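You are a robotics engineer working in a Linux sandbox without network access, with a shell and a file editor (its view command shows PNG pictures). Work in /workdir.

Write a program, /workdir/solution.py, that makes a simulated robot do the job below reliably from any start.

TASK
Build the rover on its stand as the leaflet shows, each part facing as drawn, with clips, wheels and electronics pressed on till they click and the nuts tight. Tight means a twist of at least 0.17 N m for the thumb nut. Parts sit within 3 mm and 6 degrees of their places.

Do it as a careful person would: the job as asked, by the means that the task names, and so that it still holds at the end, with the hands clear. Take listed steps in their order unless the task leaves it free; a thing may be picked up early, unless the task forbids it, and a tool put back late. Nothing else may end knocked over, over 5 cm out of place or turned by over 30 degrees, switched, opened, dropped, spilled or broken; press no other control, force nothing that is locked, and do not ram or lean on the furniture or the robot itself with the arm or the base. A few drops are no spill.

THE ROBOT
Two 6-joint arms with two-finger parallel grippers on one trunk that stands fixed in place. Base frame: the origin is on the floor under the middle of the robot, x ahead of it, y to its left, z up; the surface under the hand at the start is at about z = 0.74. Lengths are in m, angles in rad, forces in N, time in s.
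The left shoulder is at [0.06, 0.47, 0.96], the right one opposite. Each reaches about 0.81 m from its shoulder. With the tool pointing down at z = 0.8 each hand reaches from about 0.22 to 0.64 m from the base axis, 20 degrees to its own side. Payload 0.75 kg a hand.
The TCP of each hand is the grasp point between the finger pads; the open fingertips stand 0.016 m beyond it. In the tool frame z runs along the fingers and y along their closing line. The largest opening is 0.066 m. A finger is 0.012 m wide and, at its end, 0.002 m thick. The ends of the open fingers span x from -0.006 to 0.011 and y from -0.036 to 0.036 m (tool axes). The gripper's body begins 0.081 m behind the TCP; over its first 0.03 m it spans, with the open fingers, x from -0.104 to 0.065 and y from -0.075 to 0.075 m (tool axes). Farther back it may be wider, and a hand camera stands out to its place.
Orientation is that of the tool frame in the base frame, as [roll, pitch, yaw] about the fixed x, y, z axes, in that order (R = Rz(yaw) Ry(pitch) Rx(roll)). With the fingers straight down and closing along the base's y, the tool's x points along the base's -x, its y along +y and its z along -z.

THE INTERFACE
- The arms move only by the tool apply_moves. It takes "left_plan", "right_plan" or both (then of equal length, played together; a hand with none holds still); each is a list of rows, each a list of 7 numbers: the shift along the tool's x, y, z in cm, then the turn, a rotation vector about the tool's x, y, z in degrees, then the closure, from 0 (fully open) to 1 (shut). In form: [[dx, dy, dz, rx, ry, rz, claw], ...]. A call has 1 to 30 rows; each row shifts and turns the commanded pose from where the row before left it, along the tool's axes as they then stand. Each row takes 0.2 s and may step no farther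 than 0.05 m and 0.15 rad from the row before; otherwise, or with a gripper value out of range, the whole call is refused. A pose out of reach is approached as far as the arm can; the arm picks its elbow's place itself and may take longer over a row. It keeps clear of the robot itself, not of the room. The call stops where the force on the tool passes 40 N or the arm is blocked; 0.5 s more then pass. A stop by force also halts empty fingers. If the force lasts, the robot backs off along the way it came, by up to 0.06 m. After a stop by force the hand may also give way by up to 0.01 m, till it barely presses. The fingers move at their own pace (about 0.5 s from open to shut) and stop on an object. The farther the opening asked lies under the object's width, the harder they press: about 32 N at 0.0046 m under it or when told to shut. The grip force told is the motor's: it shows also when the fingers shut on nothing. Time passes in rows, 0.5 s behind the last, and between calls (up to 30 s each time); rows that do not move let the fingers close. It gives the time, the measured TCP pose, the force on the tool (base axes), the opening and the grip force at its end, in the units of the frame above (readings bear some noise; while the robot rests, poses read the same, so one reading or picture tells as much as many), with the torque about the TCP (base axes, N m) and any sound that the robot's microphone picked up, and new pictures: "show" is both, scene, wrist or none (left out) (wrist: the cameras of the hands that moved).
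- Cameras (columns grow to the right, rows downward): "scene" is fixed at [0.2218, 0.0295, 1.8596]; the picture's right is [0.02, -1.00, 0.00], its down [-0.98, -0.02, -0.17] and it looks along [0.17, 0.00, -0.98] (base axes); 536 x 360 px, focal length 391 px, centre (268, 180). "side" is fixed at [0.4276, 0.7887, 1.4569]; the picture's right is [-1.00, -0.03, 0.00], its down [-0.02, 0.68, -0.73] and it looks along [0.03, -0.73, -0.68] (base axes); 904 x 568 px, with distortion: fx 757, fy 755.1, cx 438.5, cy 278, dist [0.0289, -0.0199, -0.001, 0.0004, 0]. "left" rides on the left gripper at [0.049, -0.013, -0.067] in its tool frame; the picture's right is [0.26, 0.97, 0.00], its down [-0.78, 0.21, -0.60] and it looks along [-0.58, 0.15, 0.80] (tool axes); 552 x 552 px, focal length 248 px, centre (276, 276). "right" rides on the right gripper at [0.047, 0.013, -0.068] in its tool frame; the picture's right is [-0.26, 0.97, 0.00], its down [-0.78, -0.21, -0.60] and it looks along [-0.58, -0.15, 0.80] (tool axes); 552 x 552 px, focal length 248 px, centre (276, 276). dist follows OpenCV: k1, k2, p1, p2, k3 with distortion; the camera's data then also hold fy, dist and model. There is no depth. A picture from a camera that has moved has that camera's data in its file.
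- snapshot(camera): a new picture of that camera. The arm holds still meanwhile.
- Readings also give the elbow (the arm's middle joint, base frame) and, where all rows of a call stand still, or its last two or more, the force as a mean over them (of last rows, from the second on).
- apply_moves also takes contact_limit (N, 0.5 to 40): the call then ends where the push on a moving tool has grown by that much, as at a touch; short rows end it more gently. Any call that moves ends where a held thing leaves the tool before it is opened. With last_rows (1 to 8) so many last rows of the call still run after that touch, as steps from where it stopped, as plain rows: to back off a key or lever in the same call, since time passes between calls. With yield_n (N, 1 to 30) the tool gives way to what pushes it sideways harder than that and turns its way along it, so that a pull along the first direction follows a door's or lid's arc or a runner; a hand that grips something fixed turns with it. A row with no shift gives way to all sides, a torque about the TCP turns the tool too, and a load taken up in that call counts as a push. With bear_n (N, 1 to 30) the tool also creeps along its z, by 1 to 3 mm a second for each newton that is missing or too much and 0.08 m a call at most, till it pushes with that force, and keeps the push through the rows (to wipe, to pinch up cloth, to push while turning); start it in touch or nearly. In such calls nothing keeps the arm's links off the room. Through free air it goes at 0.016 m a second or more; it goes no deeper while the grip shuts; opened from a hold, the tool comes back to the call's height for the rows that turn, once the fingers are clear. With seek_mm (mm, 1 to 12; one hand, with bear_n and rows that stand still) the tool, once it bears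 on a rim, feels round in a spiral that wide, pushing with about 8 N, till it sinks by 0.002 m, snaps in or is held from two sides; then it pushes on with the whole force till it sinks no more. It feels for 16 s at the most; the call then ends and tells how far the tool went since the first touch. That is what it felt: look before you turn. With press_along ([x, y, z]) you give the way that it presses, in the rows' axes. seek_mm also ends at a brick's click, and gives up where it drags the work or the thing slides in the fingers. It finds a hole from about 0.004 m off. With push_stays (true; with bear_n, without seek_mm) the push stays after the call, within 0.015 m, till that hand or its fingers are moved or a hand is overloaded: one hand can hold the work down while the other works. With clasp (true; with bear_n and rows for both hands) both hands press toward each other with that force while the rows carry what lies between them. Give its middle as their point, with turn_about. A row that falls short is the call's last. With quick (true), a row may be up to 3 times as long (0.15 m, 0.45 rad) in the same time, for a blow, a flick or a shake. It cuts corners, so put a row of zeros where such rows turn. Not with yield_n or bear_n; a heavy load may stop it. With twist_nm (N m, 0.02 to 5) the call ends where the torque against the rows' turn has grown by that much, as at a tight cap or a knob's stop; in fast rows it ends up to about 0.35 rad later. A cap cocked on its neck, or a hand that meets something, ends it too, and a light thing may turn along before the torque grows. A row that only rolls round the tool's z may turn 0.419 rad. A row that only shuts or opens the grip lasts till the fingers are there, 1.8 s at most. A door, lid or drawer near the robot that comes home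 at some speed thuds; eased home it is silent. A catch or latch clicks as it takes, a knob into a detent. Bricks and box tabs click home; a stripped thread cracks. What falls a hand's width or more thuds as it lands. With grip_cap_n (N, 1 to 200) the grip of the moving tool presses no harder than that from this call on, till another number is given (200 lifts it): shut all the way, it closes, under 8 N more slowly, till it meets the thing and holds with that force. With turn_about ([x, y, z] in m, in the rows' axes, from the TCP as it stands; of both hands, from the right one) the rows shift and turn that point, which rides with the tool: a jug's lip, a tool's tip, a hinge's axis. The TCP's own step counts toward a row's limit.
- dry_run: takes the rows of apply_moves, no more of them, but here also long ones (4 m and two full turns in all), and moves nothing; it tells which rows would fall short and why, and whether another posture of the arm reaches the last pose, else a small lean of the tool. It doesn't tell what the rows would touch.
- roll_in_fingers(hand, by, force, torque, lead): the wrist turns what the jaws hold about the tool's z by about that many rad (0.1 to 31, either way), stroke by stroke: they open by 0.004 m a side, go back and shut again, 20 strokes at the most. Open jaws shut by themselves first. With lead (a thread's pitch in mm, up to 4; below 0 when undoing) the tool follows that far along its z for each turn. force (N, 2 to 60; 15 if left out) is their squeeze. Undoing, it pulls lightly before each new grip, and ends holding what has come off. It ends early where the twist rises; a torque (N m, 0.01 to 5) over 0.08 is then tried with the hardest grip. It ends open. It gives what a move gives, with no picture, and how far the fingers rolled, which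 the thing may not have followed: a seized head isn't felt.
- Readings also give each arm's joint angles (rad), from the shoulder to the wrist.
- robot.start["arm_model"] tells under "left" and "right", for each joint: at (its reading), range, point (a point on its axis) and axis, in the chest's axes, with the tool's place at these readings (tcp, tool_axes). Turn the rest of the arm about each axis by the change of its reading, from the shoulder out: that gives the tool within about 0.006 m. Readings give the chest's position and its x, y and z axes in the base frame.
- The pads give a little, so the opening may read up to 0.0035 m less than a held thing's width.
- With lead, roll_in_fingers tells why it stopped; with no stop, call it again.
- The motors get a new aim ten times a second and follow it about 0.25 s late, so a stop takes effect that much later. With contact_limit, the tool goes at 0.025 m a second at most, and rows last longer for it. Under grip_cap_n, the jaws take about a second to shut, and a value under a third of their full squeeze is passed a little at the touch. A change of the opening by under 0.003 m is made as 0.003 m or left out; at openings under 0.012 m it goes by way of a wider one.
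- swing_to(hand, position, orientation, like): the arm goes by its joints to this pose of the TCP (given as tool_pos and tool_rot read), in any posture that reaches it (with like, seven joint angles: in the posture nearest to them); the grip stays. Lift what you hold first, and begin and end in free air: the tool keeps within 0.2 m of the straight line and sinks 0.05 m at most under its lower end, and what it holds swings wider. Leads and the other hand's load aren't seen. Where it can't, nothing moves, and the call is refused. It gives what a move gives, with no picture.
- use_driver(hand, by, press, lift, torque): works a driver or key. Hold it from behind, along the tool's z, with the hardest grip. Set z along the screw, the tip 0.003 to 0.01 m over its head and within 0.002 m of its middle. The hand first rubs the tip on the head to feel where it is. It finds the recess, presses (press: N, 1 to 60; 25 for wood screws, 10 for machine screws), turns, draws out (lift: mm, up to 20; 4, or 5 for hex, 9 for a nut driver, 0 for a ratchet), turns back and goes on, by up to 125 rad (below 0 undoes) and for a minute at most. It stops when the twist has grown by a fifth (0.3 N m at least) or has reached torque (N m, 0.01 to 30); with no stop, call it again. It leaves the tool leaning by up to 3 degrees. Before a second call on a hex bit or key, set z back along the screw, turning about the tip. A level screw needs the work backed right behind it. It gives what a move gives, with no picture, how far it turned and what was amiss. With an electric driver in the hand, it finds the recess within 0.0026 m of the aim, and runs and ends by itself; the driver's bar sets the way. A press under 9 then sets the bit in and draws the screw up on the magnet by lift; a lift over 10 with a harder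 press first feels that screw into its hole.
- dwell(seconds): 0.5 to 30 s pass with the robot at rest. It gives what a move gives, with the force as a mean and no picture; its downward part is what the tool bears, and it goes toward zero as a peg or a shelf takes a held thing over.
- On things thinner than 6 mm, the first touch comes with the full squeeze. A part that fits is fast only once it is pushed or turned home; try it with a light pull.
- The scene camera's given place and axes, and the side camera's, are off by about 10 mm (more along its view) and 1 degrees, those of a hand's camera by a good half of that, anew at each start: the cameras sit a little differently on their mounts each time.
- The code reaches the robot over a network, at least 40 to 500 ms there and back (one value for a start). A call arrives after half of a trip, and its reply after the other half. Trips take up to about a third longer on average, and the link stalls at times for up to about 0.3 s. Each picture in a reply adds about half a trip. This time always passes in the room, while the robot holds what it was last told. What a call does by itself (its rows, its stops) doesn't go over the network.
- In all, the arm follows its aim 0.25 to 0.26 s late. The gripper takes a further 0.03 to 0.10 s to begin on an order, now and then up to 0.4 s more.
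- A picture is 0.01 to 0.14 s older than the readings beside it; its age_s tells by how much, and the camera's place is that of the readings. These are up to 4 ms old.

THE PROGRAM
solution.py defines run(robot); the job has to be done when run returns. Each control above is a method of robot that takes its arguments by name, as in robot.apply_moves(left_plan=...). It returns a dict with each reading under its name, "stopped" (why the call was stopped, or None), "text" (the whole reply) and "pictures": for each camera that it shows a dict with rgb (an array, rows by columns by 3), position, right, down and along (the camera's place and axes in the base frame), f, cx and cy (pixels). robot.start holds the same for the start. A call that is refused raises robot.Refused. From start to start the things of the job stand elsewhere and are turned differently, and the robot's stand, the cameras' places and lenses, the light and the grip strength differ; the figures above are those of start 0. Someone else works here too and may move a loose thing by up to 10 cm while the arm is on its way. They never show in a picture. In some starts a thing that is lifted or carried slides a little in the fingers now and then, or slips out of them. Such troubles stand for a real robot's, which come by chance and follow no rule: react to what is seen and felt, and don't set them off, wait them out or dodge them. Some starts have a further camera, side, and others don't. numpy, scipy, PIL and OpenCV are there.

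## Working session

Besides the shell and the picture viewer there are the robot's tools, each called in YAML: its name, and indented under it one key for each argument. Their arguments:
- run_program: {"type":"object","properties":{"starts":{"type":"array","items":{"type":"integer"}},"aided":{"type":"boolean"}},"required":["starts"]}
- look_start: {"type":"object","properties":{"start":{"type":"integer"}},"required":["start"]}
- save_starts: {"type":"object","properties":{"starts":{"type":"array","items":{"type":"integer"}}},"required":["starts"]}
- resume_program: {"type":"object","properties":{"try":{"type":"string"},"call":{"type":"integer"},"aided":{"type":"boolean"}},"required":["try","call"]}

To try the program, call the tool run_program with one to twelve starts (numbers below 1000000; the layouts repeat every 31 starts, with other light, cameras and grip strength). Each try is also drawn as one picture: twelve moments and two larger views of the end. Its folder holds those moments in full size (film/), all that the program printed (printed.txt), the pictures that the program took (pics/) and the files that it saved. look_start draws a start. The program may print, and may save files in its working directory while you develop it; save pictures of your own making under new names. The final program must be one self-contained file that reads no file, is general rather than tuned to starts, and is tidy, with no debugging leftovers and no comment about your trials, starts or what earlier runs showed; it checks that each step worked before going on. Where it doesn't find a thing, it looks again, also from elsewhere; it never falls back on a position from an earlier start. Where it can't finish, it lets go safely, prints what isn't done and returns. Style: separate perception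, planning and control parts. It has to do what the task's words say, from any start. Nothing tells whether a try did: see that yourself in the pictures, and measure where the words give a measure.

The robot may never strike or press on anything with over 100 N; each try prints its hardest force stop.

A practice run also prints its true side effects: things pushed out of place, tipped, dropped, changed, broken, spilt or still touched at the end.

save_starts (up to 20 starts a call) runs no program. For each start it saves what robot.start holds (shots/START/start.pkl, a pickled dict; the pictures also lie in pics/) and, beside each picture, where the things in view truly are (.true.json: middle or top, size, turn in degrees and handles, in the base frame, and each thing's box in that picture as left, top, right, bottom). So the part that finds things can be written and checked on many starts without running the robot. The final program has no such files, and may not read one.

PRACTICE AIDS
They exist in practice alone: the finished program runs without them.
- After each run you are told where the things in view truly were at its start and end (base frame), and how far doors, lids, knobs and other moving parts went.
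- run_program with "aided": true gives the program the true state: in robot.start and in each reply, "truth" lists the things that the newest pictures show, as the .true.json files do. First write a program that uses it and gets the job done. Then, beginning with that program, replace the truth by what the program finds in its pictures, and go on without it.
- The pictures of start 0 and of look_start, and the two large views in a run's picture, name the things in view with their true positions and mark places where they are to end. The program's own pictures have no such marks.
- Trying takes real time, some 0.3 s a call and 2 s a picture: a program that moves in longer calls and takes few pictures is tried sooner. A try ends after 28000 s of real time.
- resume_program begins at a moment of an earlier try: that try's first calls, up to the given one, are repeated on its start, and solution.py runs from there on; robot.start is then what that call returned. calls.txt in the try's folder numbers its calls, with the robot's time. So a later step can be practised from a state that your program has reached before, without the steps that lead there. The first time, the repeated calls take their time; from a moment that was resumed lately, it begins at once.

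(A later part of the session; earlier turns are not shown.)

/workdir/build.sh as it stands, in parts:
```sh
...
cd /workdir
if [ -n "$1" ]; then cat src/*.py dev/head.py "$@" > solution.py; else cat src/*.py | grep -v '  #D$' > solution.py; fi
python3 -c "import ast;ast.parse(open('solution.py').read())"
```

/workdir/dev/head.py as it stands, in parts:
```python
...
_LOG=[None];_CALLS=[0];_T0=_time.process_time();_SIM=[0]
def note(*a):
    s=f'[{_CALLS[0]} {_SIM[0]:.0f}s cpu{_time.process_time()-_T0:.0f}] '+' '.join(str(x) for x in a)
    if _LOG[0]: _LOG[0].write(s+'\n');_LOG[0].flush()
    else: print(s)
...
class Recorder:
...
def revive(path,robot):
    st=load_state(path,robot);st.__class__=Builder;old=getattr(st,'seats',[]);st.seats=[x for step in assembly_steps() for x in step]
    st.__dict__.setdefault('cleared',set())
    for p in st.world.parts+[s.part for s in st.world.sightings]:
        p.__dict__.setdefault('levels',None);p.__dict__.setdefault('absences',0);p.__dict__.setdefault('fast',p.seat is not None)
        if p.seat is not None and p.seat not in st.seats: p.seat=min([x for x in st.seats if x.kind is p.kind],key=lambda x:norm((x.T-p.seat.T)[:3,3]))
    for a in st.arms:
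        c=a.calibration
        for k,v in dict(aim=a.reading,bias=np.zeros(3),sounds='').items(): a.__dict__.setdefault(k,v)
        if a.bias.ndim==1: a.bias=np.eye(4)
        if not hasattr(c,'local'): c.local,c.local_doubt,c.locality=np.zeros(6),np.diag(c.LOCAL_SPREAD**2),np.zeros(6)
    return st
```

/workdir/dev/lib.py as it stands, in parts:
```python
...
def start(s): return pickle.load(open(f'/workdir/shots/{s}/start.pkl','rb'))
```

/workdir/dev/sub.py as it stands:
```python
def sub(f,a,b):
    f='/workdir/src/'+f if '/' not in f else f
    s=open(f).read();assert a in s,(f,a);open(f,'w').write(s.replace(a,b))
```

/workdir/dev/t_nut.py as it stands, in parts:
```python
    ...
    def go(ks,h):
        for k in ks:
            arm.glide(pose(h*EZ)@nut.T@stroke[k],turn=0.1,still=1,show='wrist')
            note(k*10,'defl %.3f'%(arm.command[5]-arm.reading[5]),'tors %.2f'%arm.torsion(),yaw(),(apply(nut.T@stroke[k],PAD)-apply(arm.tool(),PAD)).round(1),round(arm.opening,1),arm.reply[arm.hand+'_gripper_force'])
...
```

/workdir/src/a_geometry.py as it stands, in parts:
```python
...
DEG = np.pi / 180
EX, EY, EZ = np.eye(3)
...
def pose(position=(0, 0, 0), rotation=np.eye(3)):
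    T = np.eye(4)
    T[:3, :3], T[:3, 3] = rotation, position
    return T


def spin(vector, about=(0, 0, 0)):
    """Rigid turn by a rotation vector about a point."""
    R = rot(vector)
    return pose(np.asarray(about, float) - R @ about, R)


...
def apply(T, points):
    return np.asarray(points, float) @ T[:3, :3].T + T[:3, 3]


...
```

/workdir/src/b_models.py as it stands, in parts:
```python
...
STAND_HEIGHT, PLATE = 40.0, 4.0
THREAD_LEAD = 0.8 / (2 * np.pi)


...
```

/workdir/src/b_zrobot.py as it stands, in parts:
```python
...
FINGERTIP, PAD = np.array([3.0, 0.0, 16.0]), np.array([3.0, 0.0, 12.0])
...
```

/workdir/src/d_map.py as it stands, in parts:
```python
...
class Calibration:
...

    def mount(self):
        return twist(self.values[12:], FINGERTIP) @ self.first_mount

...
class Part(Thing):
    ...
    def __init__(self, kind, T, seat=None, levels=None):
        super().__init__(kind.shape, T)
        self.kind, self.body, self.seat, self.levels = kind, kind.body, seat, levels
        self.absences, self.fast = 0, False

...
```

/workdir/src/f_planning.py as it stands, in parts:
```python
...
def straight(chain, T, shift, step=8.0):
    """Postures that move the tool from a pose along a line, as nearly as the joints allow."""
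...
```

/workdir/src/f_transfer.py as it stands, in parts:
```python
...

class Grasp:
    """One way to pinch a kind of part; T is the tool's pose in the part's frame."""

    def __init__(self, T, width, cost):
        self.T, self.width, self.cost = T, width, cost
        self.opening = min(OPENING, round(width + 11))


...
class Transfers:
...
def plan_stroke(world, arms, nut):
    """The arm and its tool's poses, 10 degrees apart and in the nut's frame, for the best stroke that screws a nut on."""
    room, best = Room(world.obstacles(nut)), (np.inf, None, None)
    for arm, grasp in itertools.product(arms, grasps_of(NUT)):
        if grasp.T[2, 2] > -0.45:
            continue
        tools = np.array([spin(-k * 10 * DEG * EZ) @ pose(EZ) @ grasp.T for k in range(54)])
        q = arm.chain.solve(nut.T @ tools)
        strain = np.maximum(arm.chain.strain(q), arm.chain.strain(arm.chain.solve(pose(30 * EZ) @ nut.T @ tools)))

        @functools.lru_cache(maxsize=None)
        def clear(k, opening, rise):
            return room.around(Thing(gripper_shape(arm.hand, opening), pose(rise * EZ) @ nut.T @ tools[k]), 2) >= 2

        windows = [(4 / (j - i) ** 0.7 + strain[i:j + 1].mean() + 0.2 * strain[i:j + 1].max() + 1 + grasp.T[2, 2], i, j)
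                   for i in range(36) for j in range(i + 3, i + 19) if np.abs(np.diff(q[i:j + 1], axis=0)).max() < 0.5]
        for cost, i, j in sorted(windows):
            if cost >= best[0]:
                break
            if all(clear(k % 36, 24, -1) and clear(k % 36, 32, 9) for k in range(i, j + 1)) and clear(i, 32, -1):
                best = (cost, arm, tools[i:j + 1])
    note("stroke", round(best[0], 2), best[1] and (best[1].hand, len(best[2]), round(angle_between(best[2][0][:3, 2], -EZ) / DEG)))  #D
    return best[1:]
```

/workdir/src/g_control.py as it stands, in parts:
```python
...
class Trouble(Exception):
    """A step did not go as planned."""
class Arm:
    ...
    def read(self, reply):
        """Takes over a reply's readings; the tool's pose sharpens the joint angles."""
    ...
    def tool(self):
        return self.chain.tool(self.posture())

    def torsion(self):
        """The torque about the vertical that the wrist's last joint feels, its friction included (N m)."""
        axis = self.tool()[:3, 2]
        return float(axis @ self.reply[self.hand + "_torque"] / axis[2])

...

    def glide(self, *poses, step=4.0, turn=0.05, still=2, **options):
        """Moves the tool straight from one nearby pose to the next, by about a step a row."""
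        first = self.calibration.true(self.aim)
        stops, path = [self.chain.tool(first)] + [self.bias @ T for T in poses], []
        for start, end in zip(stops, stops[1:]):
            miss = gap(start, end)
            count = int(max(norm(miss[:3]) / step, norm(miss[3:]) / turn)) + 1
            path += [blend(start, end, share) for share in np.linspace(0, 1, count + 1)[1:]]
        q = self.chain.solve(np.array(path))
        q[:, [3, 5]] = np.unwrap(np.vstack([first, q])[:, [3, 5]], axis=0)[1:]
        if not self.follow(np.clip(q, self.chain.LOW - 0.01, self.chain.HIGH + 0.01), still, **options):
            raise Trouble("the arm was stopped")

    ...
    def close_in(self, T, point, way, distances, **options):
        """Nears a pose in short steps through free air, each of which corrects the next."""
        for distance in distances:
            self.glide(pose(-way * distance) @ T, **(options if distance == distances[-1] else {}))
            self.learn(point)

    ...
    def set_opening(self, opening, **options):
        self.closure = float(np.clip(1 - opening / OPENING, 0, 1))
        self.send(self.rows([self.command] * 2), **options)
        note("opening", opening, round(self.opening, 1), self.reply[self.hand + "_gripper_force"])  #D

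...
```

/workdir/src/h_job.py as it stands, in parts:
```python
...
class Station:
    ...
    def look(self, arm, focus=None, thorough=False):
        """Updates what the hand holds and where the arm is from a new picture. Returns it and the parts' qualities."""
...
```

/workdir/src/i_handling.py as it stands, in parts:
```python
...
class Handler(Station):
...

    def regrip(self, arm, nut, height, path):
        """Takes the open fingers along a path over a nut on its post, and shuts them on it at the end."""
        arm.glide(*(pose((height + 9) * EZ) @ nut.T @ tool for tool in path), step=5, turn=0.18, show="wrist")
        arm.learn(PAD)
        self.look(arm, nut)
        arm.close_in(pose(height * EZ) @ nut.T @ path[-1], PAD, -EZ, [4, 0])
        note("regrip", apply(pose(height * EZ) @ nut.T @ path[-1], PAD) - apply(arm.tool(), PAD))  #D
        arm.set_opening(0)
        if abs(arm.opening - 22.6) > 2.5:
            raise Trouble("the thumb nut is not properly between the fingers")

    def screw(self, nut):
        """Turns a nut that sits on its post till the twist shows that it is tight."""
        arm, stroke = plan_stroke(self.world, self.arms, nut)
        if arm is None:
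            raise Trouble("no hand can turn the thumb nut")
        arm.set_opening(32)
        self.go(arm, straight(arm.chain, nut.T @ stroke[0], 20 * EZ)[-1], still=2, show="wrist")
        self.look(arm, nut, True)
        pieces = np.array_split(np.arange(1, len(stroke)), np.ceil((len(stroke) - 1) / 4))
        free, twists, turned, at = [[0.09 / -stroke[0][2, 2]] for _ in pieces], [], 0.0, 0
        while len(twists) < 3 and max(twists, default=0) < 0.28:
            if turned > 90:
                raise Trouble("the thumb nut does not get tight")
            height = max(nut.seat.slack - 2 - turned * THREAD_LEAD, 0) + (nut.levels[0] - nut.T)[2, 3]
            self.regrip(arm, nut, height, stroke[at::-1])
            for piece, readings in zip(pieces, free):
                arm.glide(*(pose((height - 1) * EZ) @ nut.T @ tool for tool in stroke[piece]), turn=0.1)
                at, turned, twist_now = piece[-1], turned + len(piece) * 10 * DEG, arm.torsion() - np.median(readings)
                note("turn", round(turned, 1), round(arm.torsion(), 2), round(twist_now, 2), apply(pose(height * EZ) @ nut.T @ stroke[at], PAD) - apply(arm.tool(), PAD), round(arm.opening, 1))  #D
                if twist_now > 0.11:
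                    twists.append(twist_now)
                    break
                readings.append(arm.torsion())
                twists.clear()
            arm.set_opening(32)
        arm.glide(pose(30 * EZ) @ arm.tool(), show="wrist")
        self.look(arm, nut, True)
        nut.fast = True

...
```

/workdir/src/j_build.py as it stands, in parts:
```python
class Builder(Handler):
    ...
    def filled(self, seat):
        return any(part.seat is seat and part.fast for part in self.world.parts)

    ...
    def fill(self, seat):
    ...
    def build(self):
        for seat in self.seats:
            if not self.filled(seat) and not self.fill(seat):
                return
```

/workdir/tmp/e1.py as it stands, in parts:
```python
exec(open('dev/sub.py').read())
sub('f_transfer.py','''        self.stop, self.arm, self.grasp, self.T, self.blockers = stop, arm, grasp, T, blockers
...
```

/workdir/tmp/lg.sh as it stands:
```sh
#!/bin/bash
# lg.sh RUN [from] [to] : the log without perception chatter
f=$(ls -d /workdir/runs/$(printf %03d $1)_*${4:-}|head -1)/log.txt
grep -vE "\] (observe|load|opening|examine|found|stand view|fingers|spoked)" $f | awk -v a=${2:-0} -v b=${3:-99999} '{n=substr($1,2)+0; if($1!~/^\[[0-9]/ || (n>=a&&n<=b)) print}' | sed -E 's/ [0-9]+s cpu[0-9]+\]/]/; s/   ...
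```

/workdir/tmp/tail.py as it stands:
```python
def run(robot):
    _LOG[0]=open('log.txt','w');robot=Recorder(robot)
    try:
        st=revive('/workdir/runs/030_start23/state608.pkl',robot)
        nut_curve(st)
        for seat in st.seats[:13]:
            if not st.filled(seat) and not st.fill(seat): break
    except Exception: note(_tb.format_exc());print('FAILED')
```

```bash
cd /workdir; tmp/lg.sh 31 | grep -v checkp | head -70
```

```text
[608] stroke 0.6 ('right', 19, 5)
[614] regrip [ 1.41 -0.5 0.2 ]
[616] 170 defl -0.042 tors -0.23 (-146.0, 0.836) [-0.5 -0.9 -0.7] 22.4 29.5
[617] 160 defl -0.046 tors -0.25 (-138.0, 0.837) [-0.7 -0.8 -0.8] 22.4 30.5
[618] 150 defl -0.027 tors -0.17 (-127.0, 0.836) [-0.8 -0.9 -0.7] 22.4 30.1
[619] 140 defl -0.026 tors -0.10 (-117.0, 0.836) [-0.6 -0.7 -0.6] 22.4 29.6
[620] 130 defl -0.021 tors -0.04 (-106.0, 0.836) [-0.3 -0.5 -0.7] 22.4 29.9
[621] 120 defl -0.016 tors -0.02 (-96.0, 0.837) [-0.2 -0.6 -0.6] 22.4 29.9
[622] 100 defl -0.019 tors -0.04 (-76.0, 0.837) [-0.1 -0.6 -0.6] 22.4 29.5
[623] 80 defl -0.011 tors 0.00 (-55.0, 0.837) [-0.1 -0.9 -0.5] 22.4 30.0
[624] 60 defl -0.014 tors -0.06 (-35.0, 0.837) [ 0.1 -0.5 -0.6] 22.4 29.8
[625] 40 defl -0.014 tors -0.03 (-15.0, 0.837) [-0. -1. -0.8] 22.4 29.7
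[626] 50 defl -0.009 tors -0.01 (-25.0, 0.837) [-0. -1.1 -0.7] 22.4 30.1
[627] 60 defl -0.004 tors 0.02 (-34.0, 0.837) [ 0. -0.9 -0.4] 22.4 29.5
[628] 70 defl -0.005 tors 0.03 (-44.0, 0.837) [ 0.2 -0.7 -0.5] 22.4 30.0
[629] 80 defl 0.003 tors 0.04 (-54.0, 0.837) [ 0. -0.9 -0.5] 22.4 29.6
[630] 90 defl -0.004 tors 0.02 (-64.0, 0.837) [ 0.3 -0.8 -0.8] 22.4 29.9
[631] 100 defl -0.006 tors -0.01 (-74.0, 0.836) [ 0. -0.5 -0.6] 22.4 30.0
[632] 110 defl -0.008 tors 0.00 (-84.0, 0.836) [-0.3 -0.7 -0.6] 22.4 29.7
[633] 120 defl -0.010 tors 0.05 (-94.0, 0.836) [-0.5 -0.5 -0.6] 22.4 30.0
[634] 130 defl 0.002 tors 0.03 (-103.0, 0.836) [-0.5 -0.4 -0.6] 22.4 30.4
[635] 140 defl -0.001 tors 0.08 (-113.0, 0.836) [ 0. -0. -0.7] 22.4 30.5
[636] 150 defl 0.001 tors 0.13 (-122.0, 0.836) [ 0.5 0.2 -0.7] 22.4 29.9
[637] 160 defl 0.011 tors 0.19 (-131.0, 0.836) [ 0.2 -0. -0.7] 22.4 30.1
[638] 170 defl 0.017 tors 0.28 (-138.0, 0.836) [ 0.1 0.1 -0.6] 22.4 29.8
[639] 180 defl 0.026 tors 0.37 (-146.0, 0.836) [ 0.4 0.1 -0.5] 22.5 30.1
[644] regrip [-1.03 -0.08 -0.68]
[646] 20 defl 0.008 tors 0.10 (-146.0, 0.836) [-0.6 0.3 0.7] 22.5 29.4
[647] 30 defl 0.029 tors 0.30 (-146.0, 0.836) [ 0. -0.9 0.8] 22.5 30.7
[648] 40 defl 0.020 tors 0.20 (-147.0, 0.836) [ 0. -1.1 0.8] 22.9 29.8
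[649] 50 defl 0.002 tors 0.09 (-148.0, 0.836) [-0.4 -0.3 0.5] 22.5 29.7
[650] 60 defl 0.026 tors 0.30 (-148.0, 0.836) [-0.5 -1. 0.9] 22.4 30.4
[651] 70 defl 0.017 tors 0.22 (-148.0, 0.836) [-0.6 -0.6 0.9] 22.7 30.3
[652] 80 defl 0.001 tors 0.05 (-148.0, 0.836) [0.1 0.2 0.8] 22.6 30.2
```

```bash
cd /workdir
python3 - <<'E'
exec(open('dev/sub.py').read())
sub('src/f_transfer.py','''"""The arm and its tool's poses, 10 degrees apart and in the nut's frame, for the best stroke that screws a nut on."""''','''"""The arm and its tool's poses, a step of turning apart and in the nut's frame, for the best stroke to screw it on."""''')
sub('src/f_transfer.py','spin(-k * 10 * DEG * EZ) @ pose(EZ) @ grasp.T for k in range(54)]','spin(-k * STROKE_STEP * EZ) @ pose(EZ) @ grasp.T for k in range(70)]')
sub('src/f_transfer.py','''4 / (j - i) ** 0.7 +''','''5 / (j - i) ** 0.7 +''')
sub('src/f_transfer.py','for i in range(36) for j in range(i + 3, i + 19) if np.abs(np.diff(q[i:j + 1], axis=0)).max() < 0.5]','for i in range(45) for j in range(i + 4, i + 26) if np.abs(np.diff(q[i:j + 1], axis=0)).max() < 0.4]')
sub('src/f_transfer.py','clear(k % 36, 24, -1) and clear(k % 36, 32, 9)','clear(k % 45, 24, -1) and clear(k % 45, 32, 9)')
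sub('src/f_transfer.py','''class Grasp:''','''STROKE_STEP = 8 * DEG


class Grasp:''')
sub('src/g_control.py','''        """The torque about the vertical that the wrist's last joint feels, its friction included (N m)."""
        axis = self.tool()[:3, 2]
        return float(axis @ self.reply[self.hand + "_torque"] / axis[2])''','''        """The torque against the wrist's last joint, its friction included (N m)."""
        return -float(self.tool()[:3, 2] @ self.reply[self.hand + "_torque"])''')
sub('src/g_control.py','''    def glide(self, *poses, step=4.0, turn=0.05, still=2, **options):''','''    def glide(self, *poses, step=4.0, turn=0.05, still=1, **options):''')
sub('src/g_control.py','''    def glide(self, *poses, step=4.0, turn=0.05, still=1, **options):''','''    def glide(self, *poses, step=4.0, turn=0.05, still=2, **options):''')
s=open('src/i_handling.py').read()
a=s.index('    def regrip(self');b=s.index('    def mount(self')
s=s[:a]+'''    def regrip(self, arm, nut, height, path):
        """Takes the open fingers along a path over a nut on its post, and shuts them on it at the end."""
        arm.glide(*(pose((height + 9) * EZ) @ nut.T @ tool for tool in path), step=5, turn=0.15, show="wrist")
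        self.look(arm, nut)
        arm.close_in(pose(height * EZ) @ nut.T @ path[-1], PAD, -EZ, [4, 0])
        note("regrip", apply(pose(height * EZ) @ nut.T @ path[-1], PAD) - apply(arm.tool(), PAD))  #D
        arm.set_opening(0)
        if abs(arm.opening - 22.6) > 2.5:
            raise Trouble("the thumb nut is not properly between the fingers")

    def screw(self, nut):
        """Turns a nut that sits on its post till the twist has risen in two grips: the second one makes it tight."""
        arm, stroke = plan_stroke(self.world, self.arms, nut)
        if arm is None:
            raise Trouble("no hand can turn the thumb nut")
        arm.set_opening(32)
        self.go(arm, straight(arm.chain, nut.T @ stroke[0], 20 * EZ)[-1], still=2, show="wrist")
        self.look(arm, nut, True)
        twists, rises, at = [0.04], [], 0
        while sum(rises[-4:]) < 2:
            if nut.turned > 2 * THREAD_TURN:
                raise Trouble("the thumb nut does not get tight")
            height = max(THREAD_TURN - nut.turned, 0) * THREAD_LEAD + (nut.levels[0] - nut.T)[2, 3] - 0.5
            self.regrip(arm, nut, height, stroke[at::-1])
            far = nut.turned + len(stroke) * STROKE_STEP < THREAD_TURN - 2 * np.pi
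            for piece in np.array_split(np.arange(1, len(stroke)), 1 if far else (len(stroke) + 3) // 5):
                arm.glide(*(pose((height - 1) * EZ) @ nut.T @ tool for tool in stroke[piece]), turn=0.15)
                at, nut.turned = piece[-1], nut.turned + len(piece) * STROKE_STEP
                rises.append(arm.torsion() > np.median(twists) + 0.09)
                twists.append(arm.torsion())
                note("turn", round(nut.turned, 1), round(arm.torsion(), 2), rises[-1] * "!", apply(pose(height * EZ) @ nut.T @ stroke[at], PAD) - apply(arm.tool(), PAD), round(arm.opening, 1), [(t['yaw'], t['centre'][2]) for t in arm.reply.get('truth', []) if 'nut' in t['name'] and t['centre'][2] > 0.8])  #D
                if rises[-1]:
                    break
            arm.set_opening(32)
        arm.glide(pose(30 * EZ) @ arm.tool(), show="wrist")
        self.look(arm, nut, True)
        nut.fast = True

'''+s[b:]
open('src/i_handling.py','w').write(s)
sub('src/b_models.py','THREAD_LEAD = 0.8 / (2 * np.pi)\n','THREAD_LEAD, THREAD_TURN = 0.8 / (2 * np.pi), 37.0\n')
sub('src/d_map.py','self.absences, self.fast = 0, False','self.absences, self.fast, self.turned = 0, False, 0.0')
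sub('dev/head.py',"p.__dict__.setdefault('absences',0);","p.__dict__.setdefault('absences',0);p.__dict__.setdefault('turned',0);")
E
cat > res.py <<'E'
#!/usr/bin/env python3
# res.py RUN:CALL:SEATS[:code] ... : dev build that resumes from saved states (picked by sim time); SEATS = slice or list
import sys,glob,os,re
cases=[]
for a in sys.argv[1:]:
    run,call,seats,*code=a.split(':',3);d=glob.glob('/workdir/runs/%03d_*'%int(run.split('_')[0])+(run.split('_')[1] if '_' in run else ''))[0]
    t=[float(l.split()[1]) for l in open(d+'/calls.txt') if l.split() and l.split()[0]==call][0]
    seats=[int(x) for x in seats.split(',')] if ',' in seats else list(range(int(seats)))
    cases.append((t,f'{d}/state{call}.pkl',seats,code[0] if code else 'pass'));print(os.path.basename(d),call,t)
open('/workdir/tmp/tail.py','w').write(f'''
def run(robot):
    _LOG[0]=open('log.txt','w');robot=Recorder(robot)
    t,path,seats,code=min({cases!r},key=lambda c:abs(c[0]-robot.start['time_s']))
    try:
        st=revive(path,robot);exec(code,globals(),dict(st=st))
        for k in seats:
            if not st.filled(st.seats[k]) and not st.fill(st.seats[k]): break
        else: exec(code.partition('#after ')[2],globals(),dict(st=st))
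    except Exception: note(_tb.format_exc());print('FAILED')
''')
os.system('cd /workdir && ./build.sh dev/t_meas.py tmp/tail.py')
E
chmod +x res.py; ./res.py 30:608:15 26:434:17,18,19
```

```text
030_start23 608 1509.0
026_start23 434 1072.2
```

resume_program:
  try: "026_start23"
  call: 434

```text
start 23: the program ran to its end; ended at 1354 s after 102 calls; force stops 0; side effects: none; picture: runs/032_start23/film.png
truly, at the start (base frame, m): rover chassis middle [0.357, 0.157, 0.784], turned -92.0 degrees; upper deck middle [0.465, -0.215, 0.767], turned 112.0 degrees; rover battery middle [0.28, -0.018, 0.75], turned 21.0 degrees; rover motor middle [0.238, 0.063, 0.751], turned 23.0 degrees; rover motor middle [0.25, -0.149, 0.751], turned 148.0 degrees; tall spacer middle [0.612, 0.25, 0.761], turned -140.0 degrees; tall spacer middle [0.487, 0.151, 0.761], turned -4.0 degrees; tall spacer middle [0.547, 0.078, 0.761], turned 103.0 degrees; tall spacer middle [0.33, 0.336, 0.761], turned 149.0 degrees; rover wheel middle [0.258, 0.294, 0.776], turned -171.0 degrees; motor clip middle [0.335, 0.048, 0.748], turned -112.0 degrees; rover wheel middle [0.267, -0.266, 0.776], turned 30.0 degrees; motor clip middle [0.235, -0.394, 0.748], turned 174.0 degrees; thumb nut middle [0.568, -0.437, 0.746], turned -140.0 degrees; thumb nut middle [0.614, -0.351, 0.746], turned 77.0 degrees; thumb nut middle [0.457, -0.41, 0.746], turned 39.0 degrees
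truly, at the end (base frame, m): rover chassis middle [0.354, -0.046, 0.799], turned -92.0 degrees; upper deck middle [0.343, -0.047, 0.835], turned -92.0 degrees; rover battery middle [0.32, -0.045, 0.779], turned 88.0 degrees; rover motor middle [0.38, -0.095, 0.796], turned 0.0 degrees; tall spacer middle [0.283, -0.082, 0.78], turned 106.0 degrees; tall spacer middle [0.422, -0.092, 0.818], turned 97.0 degrees; tall spacer middle [0.426, -0.006, 0.819], turned -61.0 degrees; rover wheel middle [0.406, 0.02, 0.802], turned 176.0 degrees; rover wheel middle [0.402, -0.116, 0.802], turned -1.0 degrees; motor clip middle [0.375, -0.085, 0.802], turned 88.0 degrees; thumb nut middle [0.568, -0.437, 0.746], turned -140.0 degrees; thumb nut middle [0.614, -0.351, 0.746], turned 77.0 degrees; thumb nut middle [0.457, -0.41, 0.746], turned 39.0 degrees; thumb nut middle [0.621, -0.452, 0.746], turned -161.0 degrees; control board middle [0.386, -0.048, 0.845], turned -92.0 degrees; signal beacon middle [0.305, -0.045, 0.831], turned 154.0 degrees
```

```bash
cd /workdir; tmp/lg.sh 32 | grep -v checkp | head -90
```

```text
[434] plan board 3.4 | r w53 [ 414. -538. 740.] tilt 5 | r w53 [472. -51. 835.] tilt 5 
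[436] pinpoint board 0.85 0.7
[440] at grasp [ 0.98 0.21 -0.26]
[441] settle 0.78 [-0.62 -0.33 0.07 -0.27 -0.11 0.07] pinch at [ 2.26 -0.09 11.96]
[447] before [ 0.13 0.43 -6.76] [ 0.09 -0.25 0.05]
[448] probe [0. 0. 0.] 0.0 [-0.66 -1.02 -1.95] [2.02 2.12 1.79 1.89] [1.05 1.37 3.16]
[449] advance [-0.88 -1.22 -0.95] [0.9 0.94 0.96 1. ] [-13.17 -14.2 3.1 ]
[450] push 6 [-1.86 -2.03 5.66]
[451] push 9 [-3.93 -3.79 2.94]
[452] push 12 [-6.3 -6.86 2.32]
[453] HEARD snap
[453] push 16 [-1.22 -1.08 4.06]
[453] seated [-0.39 -0.9 0.19]
[456] RESULT board [ 0.84 -0.44 -0.05 -0. -0.01 0.09]
[456] plan beacon 4.6 | r w21 [ 314. -376. 751.] tilt 47 | r w21 [391. -50. 838.] tilt 45 
[458] pinpoint beacon 0.71 1.6
[462] at grasp [-3.15 0.14 -0.24]
[463] settle 0.51 [-0.22 -2.51 -0.05 1.68 0.1 1.76] pinch at [ 0.89 -0.53 12.59]
[469] before [ 0.26 0.37 -9.81] [ 0.24 -0.23 0.13]
[470] probe [0. 0. 0.] 0.0 [-1.39 -0.61 -2.1 ] [2.09] [ 3.35 10.39 6.18]
[471] advance [-1.44 -1.35 -2.3 ] [2.3] [ -9.32 -17.4 6.65]
[472] HEARD snap
[472] push 6 [-2.92 -4.56 3.71]
[472] seated [-0.71 -1.55 -0.96]
[475] RESULT beacon [ 0.95 -0.37 -0.27 0.02 -0.03 -0. ]
[475] plan sensor 16.0 | r w45 [ 529. -483. 753.] tilt 50 | r w45 [265. 71. 766.] tilt 29 | l w42 [265. 71. 766.] tilt 46 | l w42 [265. 65. 752.] tilt 29 | l w42 [265. 66. 742.] tilt 46 | l w42 [359. -49. 840.] tilt 45 
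[478] pinpoint sensor 0.8 0.8
[482] at grasp [-0.98 -0.51 -0.3 ]
[483] settle 0.66 [ 0.47 1.64 -0.55 -0.35 -0.41 -0.02] pinch at [ 3.33 0.24 11.43]
[491] pinpoint sensor 0.68 1.1
[491] plan sensor 10.3 | l w42 [265. 75. 766.] tilt 46 | l w42 [265. 65. 752.] tilt 29 | l w42 [265. 66. 742.] tilt 46 | l w42 [359. -49. 840.] tilt 45 
[494] pinpoint sensor 0.54 0.9
[498] at grasp [ 0.78 0.09 -0.1 ]
[499] settle 0.46 [-0.69 1.6 -0.32 -0.65 0.61 -0.63] pinch at [ 3.17 0.01 11.49]
[506] pinpoint sensor 0.58 5.5
[506] plan sensor 5.7 | l w42 [266. 60. 742.] tilt 46 | l w42 [359. -49. 840.] tilt 45 
[508] pinpoint sensor 0.61 0.2
[512] at grasp [ 1.24 -0.04 0.65]
[513] settle 0.45 [-1.07 -0.1 0.35 -2.18 0. -2.84] pinch at [ 1.46 0.25 11.88]
[519] before [-0.14 -0.33 -9.68] [-0.09 -0.13 0.03]
[520] probe [0. 0. 0.] 0.0 [-0.59 1.74 -7.28] [7.23 7.34] [-0.23 -3.07 6.76]
[525] before [ 0.25 -0.92 -8.97] [-0.45 -0.25 -0.04]
[526] probe [0. 0. 0.] 0.0 [-0.13 0.67 -3.22] [3.19 3.24] [-0.06 -2.05 3.53]
[527] advance [-0.25 1.59 -1.77] [1.72 1.82] [-3.9 10.75 5.01]
[528] push 6 [0.25 0.62 0.53]
[529] push 9 [-0.36 2.04 0.81]
[530] push 12 [ 2.13 -5.42 -1. ]
[531] push 16 [-2.31 2.76 -3.39]
[532] push 20 [-0.98 -2.41 -4.19]
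[533] push 25 [-1.8 -3.17 -5.44]
[533] LOAD UNSEEN
[533] seated [27.88 -5.87 20.07]
[536] RESULT sensor [ 6.11 27.6 19.63 3.74 -1.74 -0.8 ]
```

```bash
cd /workdir && wc -l src/*.py && ls
```

```text
   213 src/a_geometry.py
   259 src/b_models.py
   118 src/b_zrobot.py
   364 src/c_vision.py
   307 src/d_map.py
   203 src/e_finder.py
   139 src/f_planning.py
   254 src/f_transfer.py
   183 src/g_control.py
   133 src/h_job.py
   203 src/i_handling.py
   126 src/j_build.py
  2502 total
build.sh
dev
pics
res.py
res.sh
runs
shots
solution.py
src
start0
stocks
tmp
```

```bash
cd /workdir && cat src/i_handling.py
```

```text
class Fitting:
    """A held part on its way into a seat."""

    def __init__(self, visit, host):
        self.arm, self.load, self.seat, self.host = visit.arm, visit.arm.held, visit.stop.seat, host
        self.within = inv(host.T) @ self.load.kind.nearest(host.T @ self.seat.T, visit.T @ self.load.T)
        self.way = host.T[:3, :3] @ self.seat.way
        self.tips = apply(inv(self.within) @ self.seat.T, self.seat.tips)

    def tip(self):
        """The middle of the points that touch first, in the tool's frame."""
        return apply(self.load.T, self.tips.mean(0))

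    def aim(self, short, aside=0, turn=0.0):
        """The tool's pose with the part so far short of home, shifted aside and turned about its way."""
        home = self.host.T @ self.within
        return pose(aside - self.way * short) @ spin(turn * self.way, apply(home, self.tips.mean(0))) @ home @ inv(self.load.T)

    def misses(self):
        return apply(self.host.T @ self.within, self.tips) - apply(self.arm.tool() @ self.load.T, self.tips)

    def short(self):
        """How far the hindmost tip is from home."""
        return (self.misses() @ self.way).max()

    def aside(self):
        miss = self.misses().mean(0)
        return self.way * (self.way @ miss) - miss


class Handler(Station):
    """Takes parts up and puts them down or into their seats."""

    def pinpoint(self, picture, part):
        """Makes sure that a part is where the map has it, or finds it close by."""
        poses = [spin(angle * DEG * EZ, part.middle()) @ part.T for angle in (0, -12, 12)]
        others = [other for other in self.world.parts if other is not part]
        results = []
        for T in [part.T] + [T for _, T in match_poses(picture, part.shape, poses, 12, others)[:2]]:
            trial = Part(part.kind, T)
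            fit = Fit([(picture, trial)], [Finder.tie(trial)], others).run(6, 400)
            results.append((fit.quality(trial)[0] + 0.05 * (T is part.T), trial.T))
        quality, T = max(results, key=lambda entry: entry[0])
        shift = np.abs(apply(T, part.shape.corners) - apply(part.kind.nearest(part.T, T), part.shape.corners)).max()
        note("pinpoint", part.kind.name, round(quality, 2), round(shift, 1))  #D
        if quality < 0.35:
            part.absences = 9
            raise Trouble(f"the {part.kind.name} is not where it was")
        if shift > 2.5:
            self.world.moved(part, T)

    def take(self, visit, part):
        arm, grasp, grip = visit.arm, visit.grasp, inv(part.T) @ visit.T
        square = inv(part.T) @ part.kind.nearest(part.T, visit.T @ inv(grasp.T)) @ grasp.T
        arm.set_opening(grasp.opening)
        self.go(arm, straight(arm.chain, visit.T, 40 * EZ)[-1], still=2, show="wrist")
        picture = arm.picture()
        self.pinpoint(picture, part)
        self.world.observe(picture, part, True)
        note_look(self, arm, picture, part)  #D
        arm.close_in(part.T @ grip, PAD, -EZ, [16], show="wrist")
        self.look(arm, part)
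        arm.close_in(part.T @ grip, PAD, -EZ, [10, 4, 0])
        note("at grasp", apply(part.T @ grip, PAD) - apply(arm.tool(), PAD))  #D
        arm.set_opening(0, show="wrist")
        if abs(arm.opening - grasp.width + 1.5) > 4:
            arm.set_opening(grasp.opening)
            raise Trouble(f"the {part.kind.name} is not properly between the fingers")
        self.world.remove(part)
        arm.held = Load(part.kind, inv(arm.tool()) @ part.T, square, grasp.width)
        arm.held.settle(arm.picture(), self.world.parts)
        arm.glide(pose(30 * EZ) @ arm.tool(), show="wrist")
        self.look(arm)

    def let_go(self, arm, opening, seat=None, levels=None):
        """Opens the fingers and lifts the hand. Returns the part that it leaves."""
        arm.relax()
        part = Part(arm.held.kind, arm.tool() @ arm.held.T, seat, levels)
        arm.set_opening(opening)
        arm.held = None
        self.world.parts.append(part)
        arm.glide(pose(35 * EZ) @ arm.tool(), show="wrist")
        return part

    def park(self, visit):
        arm = visit.arm
        goal = arm.held.kind.nearest(visit.stop.T, visit.T @ arm.held.T)
        self.go(arm, straight(arm.chain, goal @ inv(arm.held.T), 18 * EZ)[-1], still=2, show="wrist")
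        self.look(arm)
        arm.close_in(goal @ inv(arm.held.T), PAD, -EZ, [6])
        arm.glide(pose(-2 * EZ) @ goal @ inv(arm.held.T))
        part = self.let_go(arm, visit.grasp.opening)
        part.T = part.kind.settled(part.T)
        picture = arm.picture()
        self.pinpoint(picture, part)
        self.world.observe(picture, part, True)
        note_look(self, arm, picture, part)  #D

    def rehearse(self, visit, host):
        """Looks at a host with the empty hand, from where a large load will hide it."""
        self.go(visit.arm, straight(visit.arm.chain, visit.T, (visit.stop.seat.depth + 8) * EZ)[-1], still=2, show="wrist")
        self.look(visit.arm, host, True)

    def enter(self, fitting, aside, turn):
        """Nears a seat and feels whether the held part goes in."""
        arm, depth, way = fitting.arm, fitting.seat.depth, fitting.way
        arm.close_in(fitting.aim(depth, aside, turn), fitting.tip(), way, [11, 7], show="wrist")
        self.look(arm, fitting.host)
        arm.close_in(fitting.aim(depth, aside, turn), fitting.tip(), way, [4.5, 2])
        note("before", fitting.misses().mean(0), gap(arm.tool(), fitting.aim(depth))[3:] / DEG)  #D
        arm.glide(fitting.aim(depth - 7, aside, turn), step=2.5, show="wrist")
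        self.look(arm, fitting.host)
        note("probe", aside, round(turn / DEG, 1), fitting.misses().mean(0), fitting.misses() @ way, arm.force)  #D
        return fitting.short() < depth - 2.3

    def slide(self, fitting):
        """Moves a part that has entered its seat on, as far as it goes without force. Returns whether that is home."""
        end = fitting.seat.slack - 2 if fitting.seat.fix == "screw" else 0
        while fitting.short() > end + 1:
            short = fitting.short()
            fitting.arm.glide(fitting.aim(max(short - 12, end - 3), fitting.aside()), step=3, show="wrist")
            self.look(fitting.arm, fitting.host)
            note("advance", fitting.misses().mean(0), fitting.misses() @ fitting.way, fitting.arm.force)  #D
            if fitting.short() > short - 2:
                break
        return fitting.short() < fitting.seat.slack

    def insert(self, visit, host):
        """Brings a held part into its seat, trying places around the likeliest one."""
        arm, fitting = visit.arm, Fitting(visit, host)
        depth, span = fitting.seat.depth, norm(np.ptp(fitting.tips, axis=0))
        self.go(arm, straight(arm.chain, fitting.aim(depth + 12), 10 * EZ)[-1], still=2, show="wrist")
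        self.look(arm, host, True)
        for aside, turn in search_pattern(fitting.way, span):
            if self.enter(fitting, aside, turn) and self.slide(fitting):
                return fitting
            arm.glide(fitting.aim(depth + 16, fitting.aside()), show="wrist")
            self.look(arm, host, True)
        raise Trouble(f"the {fitting.seat.kind.name} does not enter its seat")

    def press(self, arm, direction):
        """Pushes harder and harder till something clicks. Returns whether it did."""
        for force in (6, 9, 12, 16, 20, 25):
            if "snap" in arm.sounds:
                break
            arm.aim = arm.reading
            arm.follow([arm.posture()], 2, push=force * direction, show="wrist")
            note("push", force, arm.force)  #D
        return "snap" in arm.sounds

    def regrip(self, arm, nut, height, path):
        """Takes the open fingers along a path over a nut on its post, and shuts them on it at the end."""
        arm.glide(*(pose((height + 9) * EZ) @ nut.T @ tool for tool in path), step=5, turn=0.15, show="wrist")
        self.look(arm, nut)
        arm.close_in(pose(height * EZ) @ nut.T @ path[-1], PAD, -EZ, [4, 0])
        note("regrip", apply(pose(height * EZ) @ nut.T @ path[-1], PAD) - apply(arm.tool(), PAD))  #D
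        arm.set_opening(0)
        if abs(arm.opening - 22.6) > 2.5:
            raise Trouble("the thumb nut is not properly between the fingers")

    def screw(self, nut):
        """Turns a nut that sits on its post till the twist has risen in two grips: the second one makes it tight."""
        arm, stroke = plan_stroke(self.world, self.arms, nut)
        if arm is None:
            raise Trouble("no hand can turn the thumb nut")
        arm.set_opening(32)
        self.go(arm, straight(arm.chain, nut.T @ stroke[0], 20 * EZ)[-1], still=2, show="wrist")
        self.look(arm, nut, True)
        twists, rises, at = [0.04], [], 0
        while sum(rises[-4:]) < 2:
            if nut.turned > 2 * THREAD_TURN:
                raise Trouble("the thumb nut does not get tight")
            height = max(THREAD_TURN - nut.turned, 0) * THREAD_LEAD + (nut.levels[0] - nut.T)[2, 3] - 0.5
            self.regrip(arm, nut, height, stroke[at::-1])
            far = nut.turned + len(stroke) * STROKE_STEP < THREAD_TURN - 2 * np.pi
            for piece in np.array_split(np.arange(1, len(stroke)), 1 if far else (len(stroke) + 3) // 5):
                arm.glide(*(pose((height - 1) * EZ) @ nut.T @ tool for tool in stroke[piece]), turn=0.15)
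                at, nut.turned = piece[-1], nut.turned + len(piece) * STROKE_STEP
                rises.append(arm.torsion() > np.median(twists) + 0.09)
                twists.append(arm.torsion())
                note("turn", round(nut.turned, 1), round(arm.torsion(), 2), rises[-1] * "!", apply(pose(height * EZ) @ nut.T @ stroke[at], PAD) - apply(arm.tool(), PAD), round(arm.opening, 1), [(t['yaw'], t['centre'][2]) for t in arm.reply.get('truth', []) if 'nut' in t['name'] and t['centre'][2] > 0.8])  #D
                if rises[-1]:
                    break
            arm.set_opening(32)
        arm.glide(pose(30 * EZ) @ arm.tool(), show="wrist")
        self.look(arm, nut, True)
        nut.fast = True

    def mount(self, visit, host):
        arm, seat = visit.arm, visit.stop.seat
        arm.sounds = ""
        fitting = self.insert(visit, host)
        if seat.fix == "click":
            inward = -host.T[:3, 0] * np.sign(seat.T[0, 3]) * (seat.kind is CLIP)
            self.press(arm, fitting.way + 0.3 * inward)
        self.look(arm, host)
        note("seated", fitting.misses().mean(0))  #D
        part = self.let_go(arm, visit.grasp.opening, seat, [host.T @ seat.T])
        self.look(arm, host, True)
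        part.fast = seat.fix != "screw"
        note("RESULT", seat.kind.name, gap(inv(host.T) @ part.kind.nearest(part.T, host.T @ seat.T), seat.T) * [1, 1, 1, 57, 57, 57])  #D
```

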